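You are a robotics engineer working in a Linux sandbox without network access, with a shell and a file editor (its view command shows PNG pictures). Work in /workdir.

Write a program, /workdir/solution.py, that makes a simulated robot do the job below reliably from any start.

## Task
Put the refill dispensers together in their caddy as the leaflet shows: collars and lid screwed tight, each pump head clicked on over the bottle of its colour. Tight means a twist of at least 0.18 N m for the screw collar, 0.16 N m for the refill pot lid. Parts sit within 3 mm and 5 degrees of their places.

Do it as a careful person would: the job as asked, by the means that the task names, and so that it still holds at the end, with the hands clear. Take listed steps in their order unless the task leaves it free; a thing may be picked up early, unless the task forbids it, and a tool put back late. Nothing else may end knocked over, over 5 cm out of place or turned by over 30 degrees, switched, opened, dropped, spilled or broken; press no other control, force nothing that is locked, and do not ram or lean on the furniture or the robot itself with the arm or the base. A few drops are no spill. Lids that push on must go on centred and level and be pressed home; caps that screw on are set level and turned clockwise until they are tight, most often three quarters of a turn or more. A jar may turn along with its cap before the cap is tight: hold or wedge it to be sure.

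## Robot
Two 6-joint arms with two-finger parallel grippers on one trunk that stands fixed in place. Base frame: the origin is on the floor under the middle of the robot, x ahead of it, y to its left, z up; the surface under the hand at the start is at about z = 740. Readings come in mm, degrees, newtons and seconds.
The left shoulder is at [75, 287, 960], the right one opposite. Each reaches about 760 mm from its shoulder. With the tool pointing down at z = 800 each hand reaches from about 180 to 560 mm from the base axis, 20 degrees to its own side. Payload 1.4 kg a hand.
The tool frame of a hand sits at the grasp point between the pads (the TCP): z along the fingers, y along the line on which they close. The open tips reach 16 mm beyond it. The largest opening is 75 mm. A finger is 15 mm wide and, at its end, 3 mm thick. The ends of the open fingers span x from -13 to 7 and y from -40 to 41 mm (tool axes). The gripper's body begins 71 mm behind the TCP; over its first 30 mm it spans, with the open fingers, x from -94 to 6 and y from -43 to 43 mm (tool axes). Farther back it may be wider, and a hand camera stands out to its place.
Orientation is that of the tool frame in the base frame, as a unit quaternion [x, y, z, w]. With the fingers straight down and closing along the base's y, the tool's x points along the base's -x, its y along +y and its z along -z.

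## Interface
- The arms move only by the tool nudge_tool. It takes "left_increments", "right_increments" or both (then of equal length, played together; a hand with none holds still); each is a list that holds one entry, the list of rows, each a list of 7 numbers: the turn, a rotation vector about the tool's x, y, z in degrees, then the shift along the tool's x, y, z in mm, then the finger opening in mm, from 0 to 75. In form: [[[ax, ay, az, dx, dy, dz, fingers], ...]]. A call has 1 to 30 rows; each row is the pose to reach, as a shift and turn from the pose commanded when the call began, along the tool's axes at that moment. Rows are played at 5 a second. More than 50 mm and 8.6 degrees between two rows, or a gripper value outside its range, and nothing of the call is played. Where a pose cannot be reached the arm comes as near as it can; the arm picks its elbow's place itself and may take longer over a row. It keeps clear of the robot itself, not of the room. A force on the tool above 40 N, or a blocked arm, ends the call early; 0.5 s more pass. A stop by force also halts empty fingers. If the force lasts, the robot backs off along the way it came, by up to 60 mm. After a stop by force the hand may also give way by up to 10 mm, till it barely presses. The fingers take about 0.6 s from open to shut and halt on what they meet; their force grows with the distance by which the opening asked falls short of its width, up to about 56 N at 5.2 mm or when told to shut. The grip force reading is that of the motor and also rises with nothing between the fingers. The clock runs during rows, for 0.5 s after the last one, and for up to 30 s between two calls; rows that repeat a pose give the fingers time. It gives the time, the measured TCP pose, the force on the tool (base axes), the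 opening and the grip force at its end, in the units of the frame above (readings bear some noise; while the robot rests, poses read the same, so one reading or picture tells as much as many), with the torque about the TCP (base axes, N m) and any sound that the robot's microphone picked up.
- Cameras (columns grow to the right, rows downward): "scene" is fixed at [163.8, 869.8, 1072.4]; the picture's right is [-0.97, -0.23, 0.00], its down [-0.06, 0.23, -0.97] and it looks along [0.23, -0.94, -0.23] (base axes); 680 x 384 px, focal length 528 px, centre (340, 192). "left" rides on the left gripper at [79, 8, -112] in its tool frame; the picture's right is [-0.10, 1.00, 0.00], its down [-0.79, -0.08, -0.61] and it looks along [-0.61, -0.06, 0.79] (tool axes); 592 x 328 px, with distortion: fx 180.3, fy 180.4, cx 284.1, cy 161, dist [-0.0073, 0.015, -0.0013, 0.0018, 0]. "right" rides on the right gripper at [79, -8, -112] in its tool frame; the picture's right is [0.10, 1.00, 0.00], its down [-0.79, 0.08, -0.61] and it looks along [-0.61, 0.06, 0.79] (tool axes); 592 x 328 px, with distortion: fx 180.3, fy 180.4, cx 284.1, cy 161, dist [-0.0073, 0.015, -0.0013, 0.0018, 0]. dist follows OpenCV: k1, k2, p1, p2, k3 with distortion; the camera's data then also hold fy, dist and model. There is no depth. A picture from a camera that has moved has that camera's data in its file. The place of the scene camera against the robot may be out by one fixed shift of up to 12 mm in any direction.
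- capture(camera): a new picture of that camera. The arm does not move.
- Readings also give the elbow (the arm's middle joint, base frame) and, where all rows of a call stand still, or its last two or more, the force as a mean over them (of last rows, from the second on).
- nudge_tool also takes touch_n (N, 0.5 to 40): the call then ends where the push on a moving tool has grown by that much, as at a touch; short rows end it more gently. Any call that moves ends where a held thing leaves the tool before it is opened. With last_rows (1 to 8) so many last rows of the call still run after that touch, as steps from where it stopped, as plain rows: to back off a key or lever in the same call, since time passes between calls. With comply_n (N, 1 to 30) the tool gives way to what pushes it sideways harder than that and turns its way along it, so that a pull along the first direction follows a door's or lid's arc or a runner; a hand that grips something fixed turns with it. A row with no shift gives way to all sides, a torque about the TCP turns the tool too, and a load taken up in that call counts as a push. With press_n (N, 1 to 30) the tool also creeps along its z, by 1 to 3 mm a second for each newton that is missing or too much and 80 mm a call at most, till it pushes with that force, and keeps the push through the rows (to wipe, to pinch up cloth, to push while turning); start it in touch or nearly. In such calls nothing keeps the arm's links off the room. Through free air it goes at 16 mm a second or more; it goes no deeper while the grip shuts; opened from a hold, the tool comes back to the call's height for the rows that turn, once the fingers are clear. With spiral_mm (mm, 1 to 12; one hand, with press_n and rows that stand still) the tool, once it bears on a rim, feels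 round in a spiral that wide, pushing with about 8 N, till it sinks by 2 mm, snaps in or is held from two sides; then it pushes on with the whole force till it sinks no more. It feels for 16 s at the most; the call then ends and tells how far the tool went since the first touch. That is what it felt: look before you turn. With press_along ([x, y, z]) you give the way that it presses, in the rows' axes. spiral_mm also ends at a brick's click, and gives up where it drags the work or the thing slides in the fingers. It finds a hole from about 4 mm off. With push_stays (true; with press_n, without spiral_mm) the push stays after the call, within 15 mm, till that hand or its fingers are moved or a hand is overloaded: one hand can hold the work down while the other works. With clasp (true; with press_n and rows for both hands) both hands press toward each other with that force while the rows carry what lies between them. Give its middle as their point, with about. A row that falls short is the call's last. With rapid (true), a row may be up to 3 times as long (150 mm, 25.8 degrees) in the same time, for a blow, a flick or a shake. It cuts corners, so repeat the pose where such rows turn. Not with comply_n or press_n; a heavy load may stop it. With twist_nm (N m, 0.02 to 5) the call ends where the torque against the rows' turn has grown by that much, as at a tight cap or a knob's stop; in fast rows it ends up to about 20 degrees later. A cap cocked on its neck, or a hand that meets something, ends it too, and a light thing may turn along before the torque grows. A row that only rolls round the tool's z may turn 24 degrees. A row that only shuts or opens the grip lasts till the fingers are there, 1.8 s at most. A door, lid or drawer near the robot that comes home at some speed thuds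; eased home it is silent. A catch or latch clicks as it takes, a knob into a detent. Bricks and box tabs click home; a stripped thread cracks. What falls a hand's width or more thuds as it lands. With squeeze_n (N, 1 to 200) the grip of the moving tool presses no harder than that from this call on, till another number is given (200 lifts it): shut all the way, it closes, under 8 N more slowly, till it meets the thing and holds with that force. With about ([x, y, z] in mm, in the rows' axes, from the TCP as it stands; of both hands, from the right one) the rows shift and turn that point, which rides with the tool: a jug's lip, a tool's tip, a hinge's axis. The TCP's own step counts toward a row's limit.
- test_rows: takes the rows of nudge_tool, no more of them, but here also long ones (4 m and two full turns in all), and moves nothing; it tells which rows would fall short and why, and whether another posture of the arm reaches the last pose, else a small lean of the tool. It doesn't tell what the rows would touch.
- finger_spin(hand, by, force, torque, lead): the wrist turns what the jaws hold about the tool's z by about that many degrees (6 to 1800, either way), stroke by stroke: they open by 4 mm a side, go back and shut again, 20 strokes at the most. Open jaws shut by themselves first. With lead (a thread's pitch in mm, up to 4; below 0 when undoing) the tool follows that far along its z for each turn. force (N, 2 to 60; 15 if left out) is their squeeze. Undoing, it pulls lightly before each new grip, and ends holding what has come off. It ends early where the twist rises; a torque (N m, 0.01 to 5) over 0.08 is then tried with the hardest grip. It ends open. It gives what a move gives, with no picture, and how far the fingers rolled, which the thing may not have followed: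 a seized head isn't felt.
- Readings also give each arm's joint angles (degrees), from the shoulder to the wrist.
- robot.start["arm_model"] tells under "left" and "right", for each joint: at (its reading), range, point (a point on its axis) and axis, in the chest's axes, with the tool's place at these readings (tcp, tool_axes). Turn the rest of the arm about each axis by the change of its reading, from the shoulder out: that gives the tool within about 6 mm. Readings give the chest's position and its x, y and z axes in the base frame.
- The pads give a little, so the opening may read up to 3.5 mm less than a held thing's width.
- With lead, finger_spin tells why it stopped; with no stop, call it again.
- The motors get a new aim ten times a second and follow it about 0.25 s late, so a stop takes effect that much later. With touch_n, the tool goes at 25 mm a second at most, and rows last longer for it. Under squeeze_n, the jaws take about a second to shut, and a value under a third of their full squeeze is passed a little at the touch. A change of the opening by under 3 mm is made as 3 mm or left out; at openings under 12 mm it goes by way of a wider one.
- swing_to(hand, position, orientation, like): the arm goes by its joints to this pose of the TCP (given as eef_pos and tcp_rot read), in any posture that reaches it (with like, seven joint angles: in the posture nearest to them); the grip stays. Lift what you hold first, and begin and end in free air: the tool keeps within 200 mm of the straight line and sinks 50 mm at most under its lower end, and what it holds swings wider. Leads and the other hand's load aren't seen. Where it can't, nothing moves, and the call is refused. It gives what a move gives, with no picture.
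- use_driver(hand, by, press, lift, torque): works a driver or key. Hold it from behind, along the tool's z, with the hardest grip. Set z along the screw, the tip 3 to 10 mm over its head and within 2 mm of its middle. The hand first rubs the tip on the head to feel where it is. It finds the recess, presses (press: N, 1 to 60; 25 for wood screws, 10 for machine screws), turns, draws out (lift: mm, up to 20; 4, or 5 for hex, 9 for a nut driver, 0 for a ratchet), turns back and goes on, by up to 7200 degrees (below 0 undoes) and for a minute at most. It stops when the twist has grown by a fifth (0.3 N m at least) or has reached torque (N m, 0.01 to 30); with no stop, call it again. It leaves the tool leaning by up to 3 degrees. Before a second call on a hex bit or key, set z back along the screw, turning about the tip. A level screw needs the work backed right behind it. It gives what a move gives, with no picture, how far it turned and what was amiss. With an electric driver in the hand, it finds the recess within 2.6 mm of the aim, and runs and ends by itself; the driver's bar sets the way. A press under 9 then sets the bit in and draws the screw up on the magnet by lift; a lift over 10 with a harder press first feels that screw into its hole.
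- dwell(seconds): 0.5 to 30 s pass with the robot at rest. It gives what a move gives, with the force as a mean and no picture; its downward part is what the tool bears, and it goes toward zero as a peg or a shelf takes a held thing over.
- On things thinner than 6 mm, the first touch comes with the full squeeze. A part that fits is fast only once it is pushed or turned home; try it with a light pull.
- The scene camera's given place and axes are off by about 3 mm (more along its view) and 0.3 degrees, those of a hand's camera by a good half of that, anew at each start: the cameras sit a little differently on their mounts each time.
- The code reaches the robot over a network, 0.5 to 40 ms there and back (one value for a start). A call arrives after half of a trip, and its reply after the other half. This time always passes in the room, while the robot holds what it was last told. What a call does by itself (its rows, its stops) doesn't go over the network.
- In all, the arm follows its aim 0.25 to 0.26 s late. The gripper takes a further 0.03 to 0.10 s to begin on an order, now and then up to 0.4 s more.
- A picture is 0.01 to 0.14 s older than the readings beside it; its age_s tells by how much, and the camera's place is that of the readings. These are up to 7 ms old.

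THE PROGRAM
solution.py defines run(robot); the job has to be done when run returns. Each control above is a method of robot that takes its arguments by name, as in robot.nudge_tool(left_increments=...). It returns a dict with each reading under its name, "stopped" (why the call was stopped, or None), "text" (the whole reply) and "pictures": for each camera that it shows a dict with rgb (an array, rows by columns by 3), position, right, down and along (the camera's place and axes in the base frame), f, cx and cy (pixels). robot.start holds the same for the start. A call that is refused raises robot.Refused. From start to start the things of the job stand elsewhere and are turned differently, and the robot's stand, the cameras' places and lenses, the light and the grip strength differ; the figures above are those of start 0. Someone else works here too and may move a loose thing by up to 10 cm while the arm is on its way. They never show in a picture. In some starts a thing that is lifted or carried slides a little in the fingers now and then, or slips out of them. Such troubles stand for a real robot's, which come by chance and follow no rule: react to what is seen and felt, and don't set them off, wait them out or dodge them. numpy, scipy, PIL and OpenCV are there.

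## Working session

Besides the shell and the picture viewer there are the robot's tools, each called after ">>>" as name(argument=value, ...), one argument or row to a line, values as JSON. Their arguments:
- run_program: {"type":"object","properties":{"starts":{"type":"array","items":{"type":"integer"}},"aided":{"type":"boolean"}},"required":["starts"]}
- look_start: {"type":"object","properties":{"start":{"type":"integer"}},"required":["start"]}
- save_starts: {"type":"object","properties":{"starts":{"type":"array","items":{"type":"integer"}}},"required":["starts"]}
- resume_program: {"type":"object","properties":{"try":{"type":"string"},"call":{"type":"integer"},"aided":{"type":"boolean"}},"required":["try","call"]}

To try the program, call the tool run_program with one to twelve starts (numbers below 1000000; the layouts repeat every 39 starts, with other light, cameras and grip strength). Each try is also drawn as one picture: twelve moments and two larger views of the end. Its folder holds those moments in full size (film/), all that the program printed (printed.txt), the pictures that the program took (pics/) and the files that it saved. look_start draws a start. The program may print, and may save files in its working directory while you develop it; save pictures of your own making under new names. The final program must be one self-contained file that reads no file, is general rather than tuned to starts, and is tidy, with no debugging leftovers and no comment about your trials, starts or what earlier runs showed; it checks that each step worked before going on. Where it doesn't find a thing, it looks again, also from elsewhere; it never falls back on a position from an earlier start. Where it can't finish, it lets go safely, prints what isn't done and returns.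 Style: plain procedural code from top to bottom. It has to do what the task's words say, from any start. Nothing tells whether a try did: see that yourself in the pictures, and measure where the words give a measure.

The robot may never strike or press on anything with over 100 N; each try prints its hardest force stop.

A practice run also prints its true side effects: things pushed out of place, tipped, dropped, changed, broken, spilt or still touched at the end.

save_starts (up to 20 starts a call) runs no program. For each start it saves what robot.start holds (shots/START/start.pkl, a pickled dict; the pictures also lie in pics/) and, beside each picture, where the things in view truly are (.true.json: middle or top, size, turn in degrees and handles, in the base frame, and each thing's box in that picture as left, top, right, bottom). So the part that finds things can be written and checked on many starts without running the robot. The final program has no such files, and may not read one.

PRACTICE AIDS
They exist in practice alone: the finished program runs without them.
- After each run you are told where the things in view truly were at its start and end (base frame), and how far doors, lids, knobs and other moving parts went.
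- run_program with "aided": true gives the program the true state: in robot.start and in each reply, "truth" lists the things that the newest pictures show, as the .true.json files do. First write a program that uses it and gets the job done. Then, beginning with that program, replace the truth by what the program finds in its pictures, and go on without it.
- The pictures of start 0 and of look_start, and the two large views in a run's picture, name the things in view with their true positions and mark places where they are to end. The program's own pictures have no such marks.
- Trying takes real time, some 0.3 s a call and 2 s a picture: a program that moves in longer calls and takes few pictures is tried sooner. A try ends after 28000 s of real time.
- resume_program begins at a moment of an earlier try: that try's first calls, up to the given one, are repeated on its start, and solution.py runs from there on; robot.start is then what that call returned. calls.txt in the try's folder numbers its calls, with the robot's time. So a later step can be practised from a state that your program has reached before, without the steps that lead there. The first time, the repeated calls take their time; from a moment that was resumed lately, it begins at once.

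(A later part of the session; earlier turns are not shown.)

```bash
cd /workdir; cat src/50_calibration.py src/55_finding.py
```

```text
# ---------------------------------------------------------------- calibration

def polar_pose(hand, azimuth, radius, z, pitch=0.0, yaw=0.0):
    """A tool pose given about the hand's own shoulder, with angles counted outward."""
    azimuth, yaw = SIDE[hand] * azimuth, SIDE[hand] * yaw
    place = shoulder(hand) + radius * heading(azimuth)
    return pose([place[0], place[1], z], tool_axes(azimuth + yaw, pitch))


def swing(hand, T, opening=None):
    joints = sweep(hand, S.aim[hand], joints_at(hand, T))
    return play(hand, joints + joints[-1:] * 2, opening)


def park(hand):
    swing(hand, polar_pose(hand, 10, 260, 1000))


def vantage(hand, target, distance, yaw=0.0, pitch=0.0, roll=0.0, lowest=900.0):
    """A pose in reach from which the hand's camera shows the target clear of the fingers."""
    outward = bearing(target - shoulder(hand))
    R = tool_axes(outward + yaw, pitch, roll)
    place = target - R @ (MOUNT[hand][:3, 3] + distance * np.array([-0.33, 0.0, 0.94]))
    place[2] = max(place[2], lowest)
    for back in sorted(range(-200, 300, 10), key=abs):
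        T = pose(place - back * heading(outward), R)
        if joint_room(joints_at(hand, T)) > 5 and T[0, 3] > 215:
            return T
    return None


def sight_caddy(view, guesses):
    """The caddy as one view shows it, starting from these poses, or None."""
    caddy = SimpleNamespace(kind="caddy")
    spread = [20, 20, 15, 4, 4, 6]
    fits = [fit_edges(caddy, T, [view], spread, (6, 4, 3, 2, 2)) for T in guesses]
    best = max(fits, key=lambda fit: fit.match * (fit.count > 70))
    fits = [best] + [fit_edges(caddy, best.T @ pose([shift, 0, 0]), [view], spread, (4, 3, 2, 2)) for shift in (-62, 62)]
    best = max(fits, key=lambda fit: fit.match * (fit.count > 70))
    best.view, best.camera = view, view.camera
    return best if best.match > 0.8 and best.count > 70 else None


def set_errors(x):
    """Sets the arms' model from a list of errors: the trunk's, then each arm's seat, joints and camera."""
    chest = pose([0, 0, 960])
    trunk = chest @ moved(np.eye(4), x[:6]) @ inverse(chest)
    for hand, (seat, zero, mount) in zip(SIDE, x[6:42].reshape(2, 3, 6)):
        S.stand[hand] = trunk @ moved(pose(shoulder(hand)), seat) @ pose(-shoulder(hand))
        S.zero[hand] = zero
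        S.flange[hand] = moved(MOUNT[hand], mount) @ inverse(MOUNT[hand])


def calibrate(sightings):
    """Fits the arms' errors so that all sightings show one caddy that stands level on the table."""
    first = sightings[0].T
    level = pose([first[0, 3], first[1, 3], TABLE], rot_z(bearing(first[:, 0])))
    arm = [2, 2, 2, 0.3, 0.3, 0.01] + [1.2, 1.2, 1.2, 2.5, 2.5, 3] + [1, 1, 1, 0.15, 0.15, 0.15]
    stiffness = 1 / np.array([8, 6, 4, 0.5, 1.0, 0.8] + arm + arm + [100, 100, 30]) ** 2
    noise = np.diag([0.4, 0.4, 0.3, 0.06, 0.06, 0.06]) ** 2
    scales = [np.linalg.cholesky(np.linalg.inv(np.linalg.inv(s.information) + noise)).T for s in sightings]
    seen = [s.T if s.T[:3, 0] @ level[:3, 0] > 0 else s.T @ pose([0, 0, 0], rot_z(180)) for s in sightings]

    def misses(x):
        set_errors(x)
        caddy = moved(level, np.array([x[42], x[43], 0, 0, 0, x[44]]))
        return np.concatenate([scale @ difference(s.camera @ inverse(camera_pose(s.view)) @ caddy, T)
                               for s, scale, T in zip(sightings, scales, seen)])

    x = np.zeros(len(stiffness))
    for scale in (100, 30, 10, 5, 3, 2, 2):
        miss = misses(x)
        if scale > 4:
            J = np.array([misses(x + 0.001 * e) - miss for e in np.eye(len(x))]).T / 0.001
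        weight = np.repeat(1 / (1 + (miss.reshape(-1, 6) ** 2).mean(1) / scale ** 2), 6)
        x -= np.linalg.solve(J.T @ (J * weight[:, None]) + np.diag(stiffness), J.T @ (weight * miss) + stiffness * x)
    miss = misses(x).reshape(-1, 6)
    S.errors = x
    return moved(level, np.array([x[42], x[43], 0, 0, 0, x[44]])), np.sqrt((miss ** 2).mean(1))


def survey(hand):
    """Pictures of the hand's half of the table."""
    views = []
    for azimuth, radius, pitch in ((25, 300, 10), (15, 440, 20), (-12, 450, 20), (-15, 330, 15), (-42, 340, 15),
                                   (-40, 250, 0), (0, 230, 0)):
        swing(hand, polar_pose(hand, azimuth, radius, 960, pitch))
        views.append(look(hand))
    return views


def study_caddy(hand, T):
    """Sightings of the caddy from postures that differ in every joint."""
    views, sightings = [], []
    for distance, yaw, pitch, roll in ((250, 0, 10, 0), (240, -60, 5, 20), (270, -25, 30, -20),
                                       (300, 0, 40, 0), (270, 25, 30, 20), (240, 60, 5, -20)):
        spot = vantage(hand, T[:3, 3] + UP * CADDY_TOP, distance, yaw, pitch, roll, lowest=920)
        if spot is not None:
            swing(hand, spot)
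            views.append(look(hand))
            sighting = sight_caddy(views[-1], [T] + [guess for _, guess in caddy_guesses(views[-1])[:2]])
            sightings += [sighting] if sighting else []
    return views, sightings




def learn_the_arms():
    """Looks over the table and calibrates both arms on the caddy; gives the views and the caddy's pose."""
    views = []
    for hand in SIDE:
        park(hand)
    for hand in SIDE:
        views += survey(hand)
        park(hand)
    sightings = [sight_caddy(view, [guess for _, guess in caddy_guesses(view)[:3]]) for view in views]
    sightings = sorted(filter(None, sightings), key=lambda s: -s.match * min(s.count, 150))
    for hand in SIDE:
        T, _ = calibrate(sightings)
        more_views, more_sightings = study_caddy(hand, T)
        views, sightings = views + more_views, sightings + more_sightings
        park(hand)
    T, misses = calibrate(sightings)
    note("calibration", [s.view.hand[0] for s in sightings], misses)
    for view in views:
        view.camera = camera_pose(view)
    return views, T
# ---------------------------------------------------------------- finding things

CELL = 3.0
XS, YS = np.arange(130, 740, CELL), np.arange(-690, 690, CELL)
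NUMBERS = itertools.count()
LYING = rot_x(90)
# The ways in which a kind of thing can rest, as turns from upright.
RESTS = {"bottle": [np.eye(3), LYING], "pot": [np.eye(3), LYING, rot_x(180)],
         "lid": [np.eye(3), rot_x(180)], "collar": [np.eye(3), LYING, rot_x(180)],
         "head": [np.eye(3), rot_x(180), LYING @ rot_z(76.5), LYING @ rot_z(-76.5)], "insert": [rot_x(83.5)]}
UPRIGHT = {"bottle": 0.15, "pot": 0.2, "lid": 0.08, "collar": 0.08, "head": 0.04, "insert": 0.0}  # how much likelier that is


def new_thing(kind, T=None, colour=None):
    thing = SimpleNamespace(number=next(NUMBERS), kind=kind, T=T, colour=colour, halo=1.5, held=None, match=1.0)
    S.things.append(thing)
    return thing


def things_of(*kinds):
    return [thing for thing in S.things if thing.kind in kinds and thing.T is not None]


@functools.lru_cache(None)
def hulls(kind):
    """The corners of each convex piece of a thing."""
    return [np.array([high[0] * heading(a) + z * UP for a in range(0, 360, 30) for z in (low[2], high[2])] if is_round
                     else list(itertools.product(*zip(low, high)))) for is_round, low, high in SOLIDS[kind]]


def silhouette(view, kind, T, corner=(0, 0), size=None):
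    """The pixels that a thing at pose T covers, in the whole picture or in a window of it."""
    mask = np.zeros(size or view.free.shape, np.uint8)
    for points in hulls(kind):
        points = apply(T, points)
        if ((points - view.camera[:3, 3]) @ view.camera[:3, 2]).min() > 5:
            pixels = np.clip(project(view.lens, view.camera, points) - corner, -2000, 2000)
            cv2.fillConvexPoly(mask, cv2.convexHull(np.round(8 * pixels).astype(np.int32)), 1, shift=3)
    return mask


def unexplained(view, thing):
    """The part of a picture in which neither the gripper nor another known thing shows."""
    covered = sum(silhouette(view, other.kind, other.T) for other in things_of("caddy", "rack", *RESTS) if other is not thing)
    return (view.free > 0) & (cv2.dilate(covered, np.ones((3, 3), np.uint8)) == 0)


def share_maps(views, names, z, masks=None):
    """For each colour and each cell of a level plane, the share of the views that show the colour there."""
    grid = np.stack(np.broadcast_arrays(XS[:, None], YS[None, :], float(z)), -1)
    total = np.zeros(grid.shape[:2] + (len(names) + 1,))
    for view, mask in zip(views, masks or [view.free > 0 for view in views]):
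        layers = np.dstack([mask & colours(view)[name] for name in names] + [mask]).astype(np.float32)
        ray = view.camera[:3, 3] - grid
        steepness = np.maximum(ray[..., 2], 0) / np.linalg.norm(ray, axis=2)
        total += sample(layers, project(view.lens, view.camera, grid)) * (steepness ** 3 * (steepness > 0.25))[..., None]
    return np.moveaxis(total[..., :-1] / (total[..., -1:] + 0.01), -1, 0).astype(np.float32)


def best_patch(layers, yaws, allowed):
    """The level pose at which rectangles, each (map, x from, x to, y from, y to, weight), hold the most."""
    best, reach = (-np.inf, None), 80
    offsets = np.stack(np.meshgrid(*[CELL * np.arange(-reach, reach + 1)] * 2, indexing="ij"), -1)
    for yaw in yaws:
        x, y = np.moveaxis(offsets @ rot_z(yaw)[:2, :2], -1, 0)
        score = 0
        for image, x0, x1, y0, y1, weight in layers:
            inside = np.clip(np.minimum.reduce([x - x0, x1 - x, y - y0, y1 - y]) / CELL + 0.5, 0, 1)
            score = score + cv2.filter2D(image, -1, (weight * inside).astype(np.float32), borderType=cv2.BORDER_CONSTANT)
        i, j = np.unravel_index(np.where(allowed, score, -np.inf).argmax(), score.shape)
        if score[i, j] > best[0]:
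            best = score[i, j], pose([XS[i], YS[j], TABLE], rot_z(yaw))
    return best[1]


def find_furniture(views):
    """Finds the boards, the rack, the leaflet, the walls, the cloth and the table's front edge."""
    wood, grey, white = share_maps(views, ("wood", "grey", "white"), TABLE + 4)
    x, y = np.meshgrid(XS, YS, indexing="ij")
    new_thing("shelf", np.eye(4))
    for kind, side in (("tray", y > 0), ("board", y < 0)):
        a, b = extent(kind)[1][:2]
        layers = [(grey - wood, -a, a, -b, b, 1), (wood, -a - 20, a + 20, -b - 20, b + 20, 1), (wood, -a, a, -b, b, -1)]
        board = new_thing(kind, best_patch(layers, range(-120, -59, 2), side))
    new_thing("rack", board.T @ pose([0, RACK_Y, BOARD_TOP]))
    layers = [(white - wood, -210, 210, 0, 25, 1), (wood - white, -235, 235, -25, 0, 1),
              (wood - white, -250, -215, 0, 25, 1), (wood - white, 215, 250, 0, 25, 1)]
    new_thing("leaflet", best_patch(layers, range(-110, -69, 2), x > 450))
    pink = share_maps(views, ("pink",), TABLE + 25)[0]
    cloth = cv2.erode((pink > 0.7).astype(np.uint8), cv2.getStructuringElement(cv2.MORPH_ELLIPSE, (21, 21)))
    rim = cloth > cv2.erode(cloth, np.ones((3, 3), np.uint8))
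    for place in np.c_[x[rim], y[rim]]:
        if all(np.linalg.norm(place - other.T[:2, 3]) > 35 for other in things_of("cloth")):
            new_thing("cloth", pose([*place, TABLE]))
    middle = (XS > board.T[0, 3] - 150) & (XS < board.T[0, 3] + 100)
    walled = ((grey + white)[middle] > 0.5).mean(0) > 0.6
    for turn, side, near in ((0, 1, things_of("tray")[0]), (180, -1, board)):
        beyond = side * YS[walled & (side * (YS - near.T[1, 3]) > 150)]
        new_thing("wall", pose([400, side * (beyond.min(initial=700) - 8), TABLE], rot_z(turn)))
    S.front = XS[(wood[:, np.abs(YS) < 300] > 0.7).mean(1) > 0.6].min()


def ground_at(place):
    """The height of the table or board under a place."""
    return TABLE + BOARD_TOP * any(gap_to(board, np.array([[*place[:2], TABLE + 4, 0]])) < 0 for board in things_of("tray", "board"))


def middle_of(kind):
    return UP * extent(kind)[0][2]


def resting(kind, R, place):
    """The pose of a thing, turned by R, that rests with its middle over a place."""
    lowest = (np.vstack(hulls(kind)) @ R[2]).min()
    return pose([*(place[:2] - R[:2] @ middle_of(kind)), ground_at(place) - lowest], R)


def likeness(thing, T, windows):
    """How well a thing at pose T matches a patch of its colour in the windows, from 0 to 1; each may be a little off."""
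    both = either = 0.0
    for w in windows:
        shape = silhouette(w.view, thing.kind, T, w.corner, w.open.shape)
        inside, around = (cv2.matchTemplate(w.padded, mask.astype(np.float32), cv2.TM_CCORR)
                          for mask in (shape, cv2.dilate(shape, w.margin) - shape))
        shown = np.count_nonzero(shape & w.open)
        best = (w.discount * inside / (shown + around + 1)).argmax()
        both += w.weight * min(inside.flat[best], shown) * w.discount.flat[best]
        either += w.weight * (shown + around.flat[best])
    return both / max(either, 1e-9)


def windows_round(thing, point, views, masks):
    """The best few views of a point, each cut down to what lies near it."""
    windows, radius = [], np.linalg.norm(np.vstack(hulls(thing.kind)) - middle_of(thing.kind), axis=1).max() + 7
    cross = np.vstack([np.eye(3), -np.eye(3)])
    for view, mask in zip(views, masks):
        ray = point - view.camera[:3, 3]
        distance, squareness = np.linalg.norm(ray), unit(ray) @ view.camera[:3, 2] * -unit(ray)[2]
        around = project(view.lens, view.camera, point + radius * cross @ view.camera[:3, :3].T)
        low, high = np.clip([around.min(0), around.max(0) + 1], 0, mask.shape[::-1]).astype(int)
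        core = sample(mask.astype(np.float32), project(view.lens, view.camera, point + 0.35 * radius * cross)).mean()
        if core > 0.6 and squareness > 0.25 and (high - low).min() > 4:
            cut = np.s_[low[1]:high[1], low[0]:high[0]]
            colour = (colours(view)[thing.colour] & mask)[cut].astype(np.uint8)
            gap = int((3600 if thing.kind in ("bottle", "pot") else 400) / distance) // 2 * 2 + 1
            colour = cv2.morphologyEx(np.pad(colour, gap), cv2.MORPH_CLOSE, np.ones((gap, gap), np.uint8))[gap:-gap, gap:-gap] & mask[cut]
            shifts = np.arange(-3, 4) * distance / view.lens["f"]
            windows.append(SimpleNamespace(view=view, corner=low, open=mask[cut], padded=np.pad(colour, 3).astype(np.float32),
                                           margin=np.ones((int(1000 / distance) * 2 + 3,) * 2, np.uint8), rank=distance / (core ** 2 * squareness),
                                           discount=1 - 0.004 * np.add.outer(shifts ** 2, shifts ** 2),
                                           weight=(core * squareness) ** 2 / np.prod(np.ptp(around, axis=0)) / distance))
    return sorted(windows, key=lambda w: w.rank)[:4]


def climb(thing, R, place, windows):
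    """Shifts and turns a resting thing for as long as it covers its colour better."""
    x = np.array([place[0], place[1], 0.0])
    best = likeness(thing, resting(thing.kind, R, x), windows)
    for size in (5, 2.5, 1.2):
        for step in size * np.vstack([np.diag([1, 1, 3]), np.diag([-1, -1, -3])]):
            for _ in range(4):
                score = likeness(thing, resting(thing.kind, rot_z((x + step)[2]) @ R, x + step), windows)
                if score <= best:
                    break
                x, best = x + step, score
    return best, resting(thing.kind, rot_z(x[2]) @ R, x)


def spots_for(thing, views, masks):
    """The places where the views show a patch of the thing's colour and about its size."""
    size, points = min(extent(thing.kind)[1][0], 16) / CELL, []
    taken = [other for other in things_of("caddy", "leaflet", "wall", "cloth", *RESTS) if other is not thing]
    for z in TABLE + np.array({"bottle": (70, 25), "pot": (50, 25)}.get(thing.kind, (13,))):
        share = share_maps(views, (thing.colour,), z, masks)[0]
        score = cv2.GaussianBlur(share, (0, 0), 0.6 * size) - cv2.GaussianBlur(share, (0, 0), 2.5 * size)
        peaks = np.argwhere((score > 0.08) & (score == cv2.dilate(score, np.ones((11, 11), np.uint8))))
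        spots = [np.array([XS[i], YS[j], TABLE + 4 + middle_of(thing.kind)[2]]) for i, j in sorted(peaks, key=lambda p: -score[tuple(p)])]
        points += [spot for spot in spots if all(gap_to(other, np.r_[spot, 0][None]) > 3 for other in taken)
                   and all(np.linalg.norm(spot - point) > 8 for point in points)][:5]
    return points


def edge_match(thing, T, views):
    """The pose near T that the views bear out by their edges, each on its own, and how well they do."""
    others = [other for other in things_of("caddy", "rack", *RESTS) if other is not thing]
    fits = [fit_edges(thing, T, [view], [3, 3, 0.3, 0.1, 0.1, 8], (4, 3, 2, 2), others, None, SWELL[thing.kind]) for view in views]
    step = np.median([difference(fit.T, T) for fit in fits], 0) * [1, 1, 0, 0, 0, 1]
    return sum(fit.match * fit.count for fit in fits) / (sum(fit.count for fit in fits) + 5), moved(T, step)


def find(thing, views, near=None):
    """Looks for a thing that rests on the table or a board, and notes its pose; tells whether it is there."""
    masks, found, checked = [unexplained(view, thing) for view in views], [], []
    for point in spots_for(thing, views, masks):
        windows = windows_round(thing, point, views, masks)
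        for rest in RESTS[thing.kind] if windows and (near is None or np.linalg.norm((point - near)[:2]) < 25) else ():
            turns = sorted((rot_z(yaw) @ rest for yaw in range(0, 360, 20)),
                           key=lambda R: -likeness(thing, resting(thing.kind, R, point), windows))
            found.append((*climb(thing, turns[0], point, windows), windows))
    for score, T, windows in sorted(found, key=lambda item: -item[0])[:5]:
        for yaw in (0, -25, 25) if thing.kind in ("bottle", "pot") else (0,):
            match, fitted = edge_match(thing, turned(T, apply(T, middle_of(thing.kind)), yaw * UP), [w.view for w in windows[:3]])
            checked.append((score + match + UPRIGHT[thing.kind] * (T[2, 2] > 0.9), score, match, fitted))
    checked.sort(key=lambda item: -item[0])
    note("  find", thing.kind, thing.colour, [(round(float(m), 2), round(float(s), 2), T[:2, 3].round().tolist(), round(tilt_of(T))) for t, s, m, T in checked[:5]])
    if not checked or checked[0][0] < 1.1:
        return False
    thing.score, _, _, thing.T = checked[0]
    return True
```

```bash
cd /workdir; cat src/60_planning.py src/70_handling.py src/75_screwing.py
```

```text
# ---------------------------------------------------------------- keeping clear

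@functools.lru_cache(None)
def gripper_balls(opening):
    """Balls that make up the hand, as rows of centre and radius in the tool frame."""
    balls = []
    for z in (16, 10, 3, -4, -12, -20, -29, -38, -48, -56, -62, -70):
        front = np.interp(-z, (-16, 20, 48, 62), (-6, -42, -74, -94))
        thick = np.interp(-z, (-16, 20, 48, 62), (3, 11, 19, 24))
        for share in np.linspace(0, 1, int((7 - front) / 12) + 2):
            for outward in (0, thick + share * (3 - thick)):
                balls += [(7 + share * (front - 7), side * (opening / 2 + outward), z, 0) for side in (-1, 1)]
    balls += [(x, y, -86, 16) for x in (-79, -56, -32, -9) for y in (-28, -9, 9, 28)]
    balls += [(-44, 0, -120, 32), (-44, 0, -166, 45), (87, 0, -123, 25)] + [(x, 0, -127, 8) for x in (5, 25, 45)]
    return np.array(balls)


@functools.lru_cache(None)
def thing_balls(kind):
    """Points on a thing's skin, in the form of gripper_balls."""
    points = []
    for is_round, low, high in SOLIDS[kind]:
        for z in np.linspace(low[2], high[2], int((high[2] - low[2]) / 12) + 2):
            if is_round:
                points += [high[0] * heading(angle) + z * UP for angle in range(0, 360, 45)]
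            else:
                xs, ys = (np.linspace(low[i], high[i], int((high[i] - low[i]) / 14) + 2) for i in (0, 1))
                points += [(x, y, z) for x in xs for y in ys[[0, -1]]] + [(x, y, z) for x in xs[[0, -1]] for y in ys]
    return np.c_[points, np.zeros(len(points))]


def placed(T, balls):
    return np.c_[apply(T, balls[:, :3]), balls[:, 3]]


def gap_to(thing, balls):
    """The least distance between balls and a thing."""
    local = (balls[:, :3] - thing.T[:3, 3]) @ thing.T[:3, :3]
    nearest = np.inf
    for is_round, low, high in SOLIDS[thing.kind]:
        out = np.abs(local - (low + high) / 2) - (high - low) / 2
        if is_round:
            out = np.c_[np.hypot(local[:, 0], local[:, 1]) - high[0], out[:, 2]]
        distance = np.linalg.norm(np.maximum(out, 0), axis=1) + np.minimum(out.max(1), 0)
        nearest = min(nearest, (distance - balls[:, 3]).min())
    return nearest


def clearance(balls, skip=(), tread=0.0):
    """The least distance between balls and the room; table and boards count as so much farther away."""
    nearest = (balls[:, 2] - balls[:, 3]).min() - TABLE + tread
    low, high = (balls[:, :3] - balls[:, 3:]).min(0) - 40, (balls[:, :3] + balls[:, 3:]).max(0) + 40
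    for thing in S.things:
        if thing.held is None and not any(thing is other for other in skip):
            middle, half = extent(thing.kind)
            middle, half = apply(thing.T, middle), np.abs(thing.T[:3, :3]) @ half
            if (middle + half > low).all() and (middle - half < high).all():
                gap = gap_to(thing, balls)
                nearest = min(nearest, gap + tread * (thing.kind in ("tray", "board") and gap > 0))
    return nearest


def hand_balls(hand):
    """The hand with what it holds."""
    balls, load = gripper_balls(round(width(hand))), S.holding[hand]
    return balls if load is None else np.vstack([balls, placed(load.held, thing_balls(load.kind))])


def drawn_in(hand, T):
    """The pose, brought toward the shoulder as far as the arm's reach asks for; or None."""
    inward = unit((shoulder(hand) - T[:3, 3]) * [1, 1, 0])
    for distance in range(0, 160, 10):
        nearer = pose(T[:3, 3] + distance * inward, T[:3, :3])
        if joint_room(joints_at(hand, nearer)) > 3:
            return nearer
    return None


def travel(hand, goal, opening=None):
    """Takes the hand up, across and down to the goal, no higher than it must go to clear everything."""
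    start, balls = aim(hand), hand_balls(hand)
    if opening is not None:
        balls = np.vstack([balls, gripper_balls(round(opening))])
    ways = []
    for height in np.arange(min(start[2, 3], goal[2, 3]), 1100, 20):
        a, b = (drawn_in(hand, raised(T, max(height - T[2, 3], 0))) for T in (start, goal))
        if a is None or b is None:
            continue
        up, down = straight(hand, start, a, 25), straight(hand, b, goal, 20)
        if up and down:
            qa, qb = up[-1], joints_at(hand, b)
            across = [qa + share * (qb - qa) for share in np.linspace(0, 1, 4 + int(np.abs(qb - qa).max() / 2.5))]
            gap = clearance(np.vstack([placed(tool_at(hand, q), balls) for q in across]))
            ends = clearance(np.vstack([placed(tool_at(hand, q), balls) for q in up + down]))
            ways.append((min(gap, 17, 6 * ends), up + sweep(hand, qa, qb) + down))
            if ways[-1][0] >= 17:
                break
    if not ways:
        return "out of reach"
    joints = max(ways, key=lambda way: way[0])[1]
    return play(hand, joints + joints[-1:], opening)


# ---------------------------------------------------------------- choosing grips

# Width, height of the pads' middle over the foot, and how far that point lies beyond the TCP.
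GRIP = {"bottle": (40, 60, 0), "pot": (40, 35, 7), "lid": (43.4, 10, 8), "collar": (30, 10, 8),
        "head": (18, 10, 8), "insert": (12, 94.5, 8), "caddy": (21, 22, 6)}
PITCHES = (-10, 0, 8, 15, 22, 30, 37)


def grip_pose(kind, yaw, pitch):
    """The tool's pose in the frame of an upright thing that it grips."""
    _, height, beyond = GRIP[kind]
    R = tool_axes(yaw, pitch)
    return pose(height * UP - beyond * R[:, 2], R)


def grip_yaws(kind):
    if kind in ("bottle", "pot"):
        return (0, 90, 180, 270)
    if kind == "caddy":
        return (90, 270)
    if kind == "head":
        return [middle + aside for middle in (90, 270) for aside in (-40, -20, 0, 20, 40)]
    return range(0, 360, 15)


def symmetries(kind):
    return {"bottle": (0, 90, 180, 270), "pot": (0, 90, 180, 270), "head": (0,), "caddy": (0,)}.get(kind, range(0, 360, 15))


def stance_cost(hand, T, opening, rise, skip=()):
    """How bad it is to come down from a height to pose T and work there; infinite where it cannot be done."""
    low, high = joints_at(hand, T), joints_at(hand, raised(T, rise))
    room = min(joint_room(low), joint_room(high))
    if room < 4:
        return np.inf
    balls = gripper_balls(round(opening))
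    gap = clearance(np.vstack([placed(raised(T, z), balls) for z in np.linspace(0, rise, int(rise / 15) + 2)]), skip, 10)
    if gap < 3:
        return np.inf
    return (max(22 - room, 0) / 12) ** 2 + (max(12 - gap, 0) / 4) ** 2 + (low[5] / 100) ** 2


def stack_at(T):
    """The things that stand on the upright axis through pose T."""
    return [thing for thing in S.things if thing.kind in GRIP and np.linalg.norm((thing.T - T)[:2, 3]) < 8]


def stroke_range(hand, kind, seat, pitch):
    """The longest run of grip yaws, in the seat's frame, over which the hand can turn a cap there."""
    outward = bearing(seat[:3, 3] - shoulder(hand)) - bearing(seat[:, 0])
    runs = [[]]
    for yaw in outward + np.arange(-105, 106, 15):
        if stance_cost(hand, seat @ grip_pose(kind, yaw, pitch), GRIP[kind][0] + 10, 16, stack_at(seat)) < 2.5:
            runs[-1].append(yaw)
        else:
            runs.append([])
    run = max(runs, key=len)
    return (run[0], run[-1]) if len(run) > 1 else None


# For each kind: how wide the fingers open round it, and from what height it is taken and put.
SPREAD = {"bottle": 58, "pot": 58, "lid": 62, "collar": 50, "head": 38, "insert": 34, "caddy": 36}
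RISE = {"bottle": (60, 40), "pot": (50, 40), "lid": (45, 30), "collar": (45, 50), "head": (45, 25),
        "insert": (95, 95), "caddy": (45, 20)}


def putting_costs(hand, kind, goal, pitch):
    """What it costs to put a thing at the goal with each grip; a view across the caddy is worth something."""
    opening, rise, skip = GRIP[kind][0] + 10, RISE[kind][1], stack_at(goal)
    return {yaw: stance_cost(hand, goal @ grip_pose(kind, yaw, pitch), opening, rise, skip)
            + (kind != "caddy") * 1.5 * np.cos(np.radians(yaw)) ** 2 for yaw in grip_yaws(kind)}


def plan_grip(hand, thing, goal):
    """The cheapest way to take an upright thing to a goal: the grip on it and the tool's pose at the goal."""
    kind, best = thing.kind, SimpleNamespace(cost=np.inf)
    skip = [thing] + [other for other in S.things if (kind, other.kind) == ("insert", "rack")]
    for pitch in PITCHES:
        takes = {yaw: stance_cost(hand, thing.T @ grip_pose(kind, yaw, pitch), SPREAD[kind], RISE[kind][0], skip)
                 for yaw in grip_yaws(kind)}
        if min(takes.values()) == np.inf:
            continue
        S.things.remove(thing)
        puts = putting_costs(hand, kind, goal, pitch)
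        S.things.append(thing)
        for (yaw, cost), (put_yaw, put_cost) in itertools.product(takes.items(), puts.items()):
            cost += put_cost + (pitch / 20) ** 2
            if cost < best.cost and (yaw == put_yaw or kind not in ("head", "caddy")):
                best = SimpleNamespace(cost=cost, pitch=pitch, yaw=yaw, put_yaw=put_yaw)
    return best if best.cost < np.inf else None


def seat_in(caddy_pose, pocket, height=0.0):
    return caddy_pose @ pose([POCKETS[pocket], 0, POCKET_FLOOR + height])


def plan_caddy(caddy):
    """Poses for the caddy at which both hands can work on it, best first."""
    options = []
    front = min(thing.T[0, 3] for thing in S.things if thing.kind in ("tray", "board")) - 210
    for x, y, yaw in itertools.product(range(300, 481, 15), range(-150, 166, 15), range(0, 360, 10)):
        T = pose([x, y, TABLE], rot_z(yaw))
        pockets = apply(T, [[along, 0, 0] for along in POCKETS])
        left, right = (np.linalg.norm((pockets - shoulder(hand))[:, :2], axis=1) for hand in SIDE)
        cost = (np.maximum(np.r_[right[:3] - 400, left[:3] - 460, left[3] - 420], 0) ** 2).sum() / 40 ** 2
        cost += (np.maximum(320 - pockets[:, 0], 0) ** 2).sum() / 25 ** 2 + 2 * np.cos(np.radians(yaw)) ** 2
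        cost += (wrap(yaw - bearing(caddy.T[:, 0])) / 120) ** 2
        if pockets[:, 0].min() - 50 > front:
            options.append((cost, T))
    options.sort(key=lambda option: option[0])
    found = []
    for cost, T in options:
        if len(found) >= 12 and cost > sorted(c for c, _ in found)[11]:
            break
        gap = clearance(placed(T, thing_balls("caddy")), [caddy], 12)
        near = clearance(placed(raised(T, 12), thing_balls("caddy")), [caddy], 50)
        if gap > 11.9 and near > 12 and min(gap_to(b, placed(T, thing_balls("caddy"))) for b in S.things if b.kind in ("tray", "board")) > 15:
            found.append((cost + (max(40 - near, 0) / 12) ** 2, T))
    return sorted(found, key=lambda option: option[0])[:12]
# ---------------------------------------------------------------- taking and putting

SQUEEZE = {"bottle": 200, "pot": 200, "lid": 30, "collar": 30, "head": 200, "insert": 25, "caddy": 200}


def note(*words):
    pass


def refit(thing, views, spread, reaches=(4, 3, 2, 2)):
    """Fits a thing anew near where it is thought to be; tells whether the views bear that out."""
    others = [other for other in S.things if other is not thing and other.kind in GRIP]
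    fit = fit_edges(thing, thing.T, views, spread, reaches, others, swell=SWELL[thing.kind])
    note("  refit", thing.kind, fit.count, round(fit.match, 2), round(fit.size, 3), difference(fit.T, thing.T), fit.T[:3, 3])
    if fit.count < 12 or fit.match < 0.45:
        return False
    thing.T, thing.match = fit.T, fit.match
    return True


def standing(kind, loose=4.0):
    """The freedoms of a thing that stands on something."""
    return [loose, loose, 0.3, 0.1, 0.1, 0.01 if kind in ("lid", "collar", "insert") else loose]


def held_pose(hand):
    return tool(hand) @ S.holding[hand].held


def check_load(hand, others=()):
    """Takes a picture and measures anew how the thing lies in the fingers, where it may have slid."""
    thing, view, T = S.holding[hand], look(hand), tool(hand)
    before, swell = held_pose(hand), SWELL[thing.kind]
    best = fit_edges(thing, before, [view], [0.3, 0.7, 0.3, 0.4, 0.4, 0.4], (3, 2, 2), others, None, swell, T[:3, :3])
    if best.match < 0.85 * thing.match or np.abs(difference(best.T, before)).max() > 0.7:
        for slide, tilt in itertools.product((0, 3, 6, 9, 13), (0, -7, 7)):
            guess = turned(raised(before, -slide), T[:3, 3], tilt * T[:3, 1])
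            fit = fit_edges(thing, guess, [view], [2.5, 0.8, 2.5, 1, 5, 1], (4, 3, 2, 2), others, None, swell / 3, T[:3, :3])
            if fit.match > best.match + 0.04:
                best = fit
    note("  load", thing.kind, best.count, round(best.match, 2), round(best.size, 3), difference(best.T, before))
    thing.T, thing.held, thing.match = best.T, inverse(T) @ best.T, best.match
    return view


def pick(hand, thing, plan):
    kind, grip = thing.kind, grip_pose(thing.kind, plan.yaw, plan.pitch)
    travel(hand, raised(thing.T @ grip, 50), SPREAD[kind])
    views = [look(hand)]
    refit(thing, views, standing(kind), (7, 5, 3, 2, 2))
    creep(hand, raised(thing.T @ grip, 12), 12)
    views.append(look(hand))
    refit(thing, views, standing(kind, 2))
    settle(hand, thing.T @ grip, 0.8)
    set_fingers(hand, 0, squeeze_n=SQUEEZE[kind])
    thing.held, S.holding[hand] = inverse(tool(hand)) @ thing.T, thing
    note("  shut", width(hand), thing.held[:3, 3])
    refit(thing, [look(hand)], standing(kind, 1.5))
    thing.held = inverse(tool(hand)) @ thing.T
    S.load[hand] = torques(hand, S.q[hand], UP * WEIGHT[kind], np.zeros(3)) / STIFFNESS
    shift(hand, UP * (92 if kind == "insert" else 25), pace=12)
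    check_load(hand)


WEIGHT = {"bottle": 0.8, "pot": 0.5, "lid": 0.1, "collar": 0.1, "head": 0.1, "insert": 0.1, "caddy": 1.5}


def let_go(hand, rise=45):
    thing = S.holding[hand]
    thing.T = held_pose(hand)
    set_fingers(hand, GRIP[thing.kind][0] + 12)
    thing.held, S.holding[hand], S.load[hand] = None, None, np.zeros(6)
    go(hand, raised(tool(hand), rise), pace=12)


def bear(hand, T, force, radii=(0, 0), turns=0.0):
    """Pushes the held thing down with a force at its pose T, circling from one radius to the other."""
    held, rows = S.holding[hand].held, []
    shares = np.linspace(0, 1, int(7 * turns))
    offsets = [np.interp(s, (0, 1), radii) * heading(360 * turns * s) for s in shares] + [np.zeros(3)] * 3
    for offset in offsets:
        q = joints_at(hand, moved(T @ inverse(held), np.r_[offset, 0, 0, 0]))
        rows.append(q + S.load[hand] + torques(hand, q, -UP * force, held[:3, 3]) / STIFFNESS)
    return play(hand, filled(hand, rows, 5, 1.2))


def relax(hand):
    """Takes a push off slowly."""
    return play(hand, filled(hand, [S.q[hand] + S.load[hand]] * 2, 8, 2))


def hold_at(hand, T, tolerance=0.6):
    held = S.holding[hand].held
    return settle(hand, T @ inverse(held), tolerance, held[:3, 3])


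def turn_for(hand, goal, put_yaw):
    """The goal, turned by the thing's symmetry so that the hand comes to stand as planned."""
    thing = S.holding[hand]
    turn = wrap(put_yaw - bearing(inverse(thing.held)[:, 1]) + 90)
    step = {"bottle": 90, "pot": 90, "head": 1e6, "caddy": 1e6}.get(thing.kind, 0.01)
    return pose([0, 0, 0], rot_z(round(turn / step) * step))
# ---------------------------------------------------------------- screwing

LEAD = 3.0
TIGHT = 0.29  # N m, well above what is asked for and well below what strips a thread


def best_strokes(hand, cap):
    """The pitch at which the hand turns the cap farthest in one stroke, and the yaws at the stroke's ends."""
    ranges = [(pitch, stroke_range(hand, cap.kind, cap.T, pitch)) for pitch in (0, 8, 15, 22, 30)]
    ranges = [(min(ends[1] - ends[0], 150) - 1.5 * pitch, pitch, *ends) for pitch, ends in ranges if ends]
    return max(ranges)[1:] if ranges else None


def arc(hand, cap, pitch, start, end, step, force=0.0):
    """The joints that take the hand round the cap's axis between two yaws, pushing down with a force."""
    rows = []
    for yaw in np.linspace(start, end, int(abs(end - start) / step) + 2)[1:]:
        grip = grip_pose(cap.kind, yaw, pitch)
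        q = joints_at(hand, raised(cap.T @ grip, 1.5))
        rows.append(q + torques(hand, q, -UP * force, inverse(grip)[:3, 3]) / STIFFNESS)
    return rows


def yaw_on(hand, cap, near):
    """The hand's yaw in the cap's frame."""
    return near + wrap(bearing((inverse(cap.T) @ tool(hand))[:, 1]) - 90 - near)


def twist_of(hand):
    """The clockwise twist with which the hand turns, without the joints' friction."""
    return S.reading[hand + "_ft_torque"][2] - 0.04


def tighten(hand, cap, pitch, yaw, last):
    """Turns on in small steps, pressing down so that the caddy stays; tells whether the cap got tight."""
    firm = 0
    while yaw - 4 > last - 8 and firm < 2:
        rows = arc(hand, cap, pitch, yaw, yaw - 3.6, 1.5, 7.0)
        play(hand, rows + rows[-1:])
        yaw = yaw_on(hand, cap, yaw)
        note("   tighten", round(yaw, 1), twist_of(hand), S.reading[hand + "_ft_torque"])
        firm = firm + 1 if twist_of(hand) > TIGHT else 0
    return firm == 2


def screw(hand, cap):
    """Turns a cap that sits on its neck clockwise, stroke by stroke; tells whether it got tight."""
    pitch, last, first = best_strokes(hand, cap)
    note("  strokes", pitch, last, first)
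    opening, turn, tight = GRIP[cap.kind][0] + 11, 0.0, False
    travel(hand, raised(cap.T @ grip_pose(cap.kind, first, pitch), 35), opening)
    while turn < 1500 and not tight:
        settle(hand, raised(cap.T @ grip_pose(cap.kind, first, pitch), 1.5), 1.0, tries=3)
        set_fingers(hand, 0, squeeze_n=45)
        rows = arc(hand, cap, pitch, first, last, 7 if turn < 500 else 4, 2.5)
        stopped = play(hand, rows + rows[-1:], twist_nm=0.15)
        yaw = yaw_on(hand, cap, (first + last) / 2)
        note("  stroke", round(turn + first - yaw), stopped, twist_of(hand), difference(tool(hand), cap.T @ grip_pose(cap.kind, yaw, pitch))[:3])
        if stopped or twist_of(hand) > 0.15:
            tight = tighten(hand, cap, pitch, yaw, last)
            yaw = yaw_on(hand, cap, yaw)
        turn += first - yaw
        cap.T = raised(cap.T, -LEAD * (first - yaw) / 360)
        relax(hand)
        set_fingers(hand, opening)
        if not tight:
            play(hand, arc(hand, cap, pitch, yaw, first, 8))
    go(hand, raised(tool(hand), 45), pace=12)
    return tight
```

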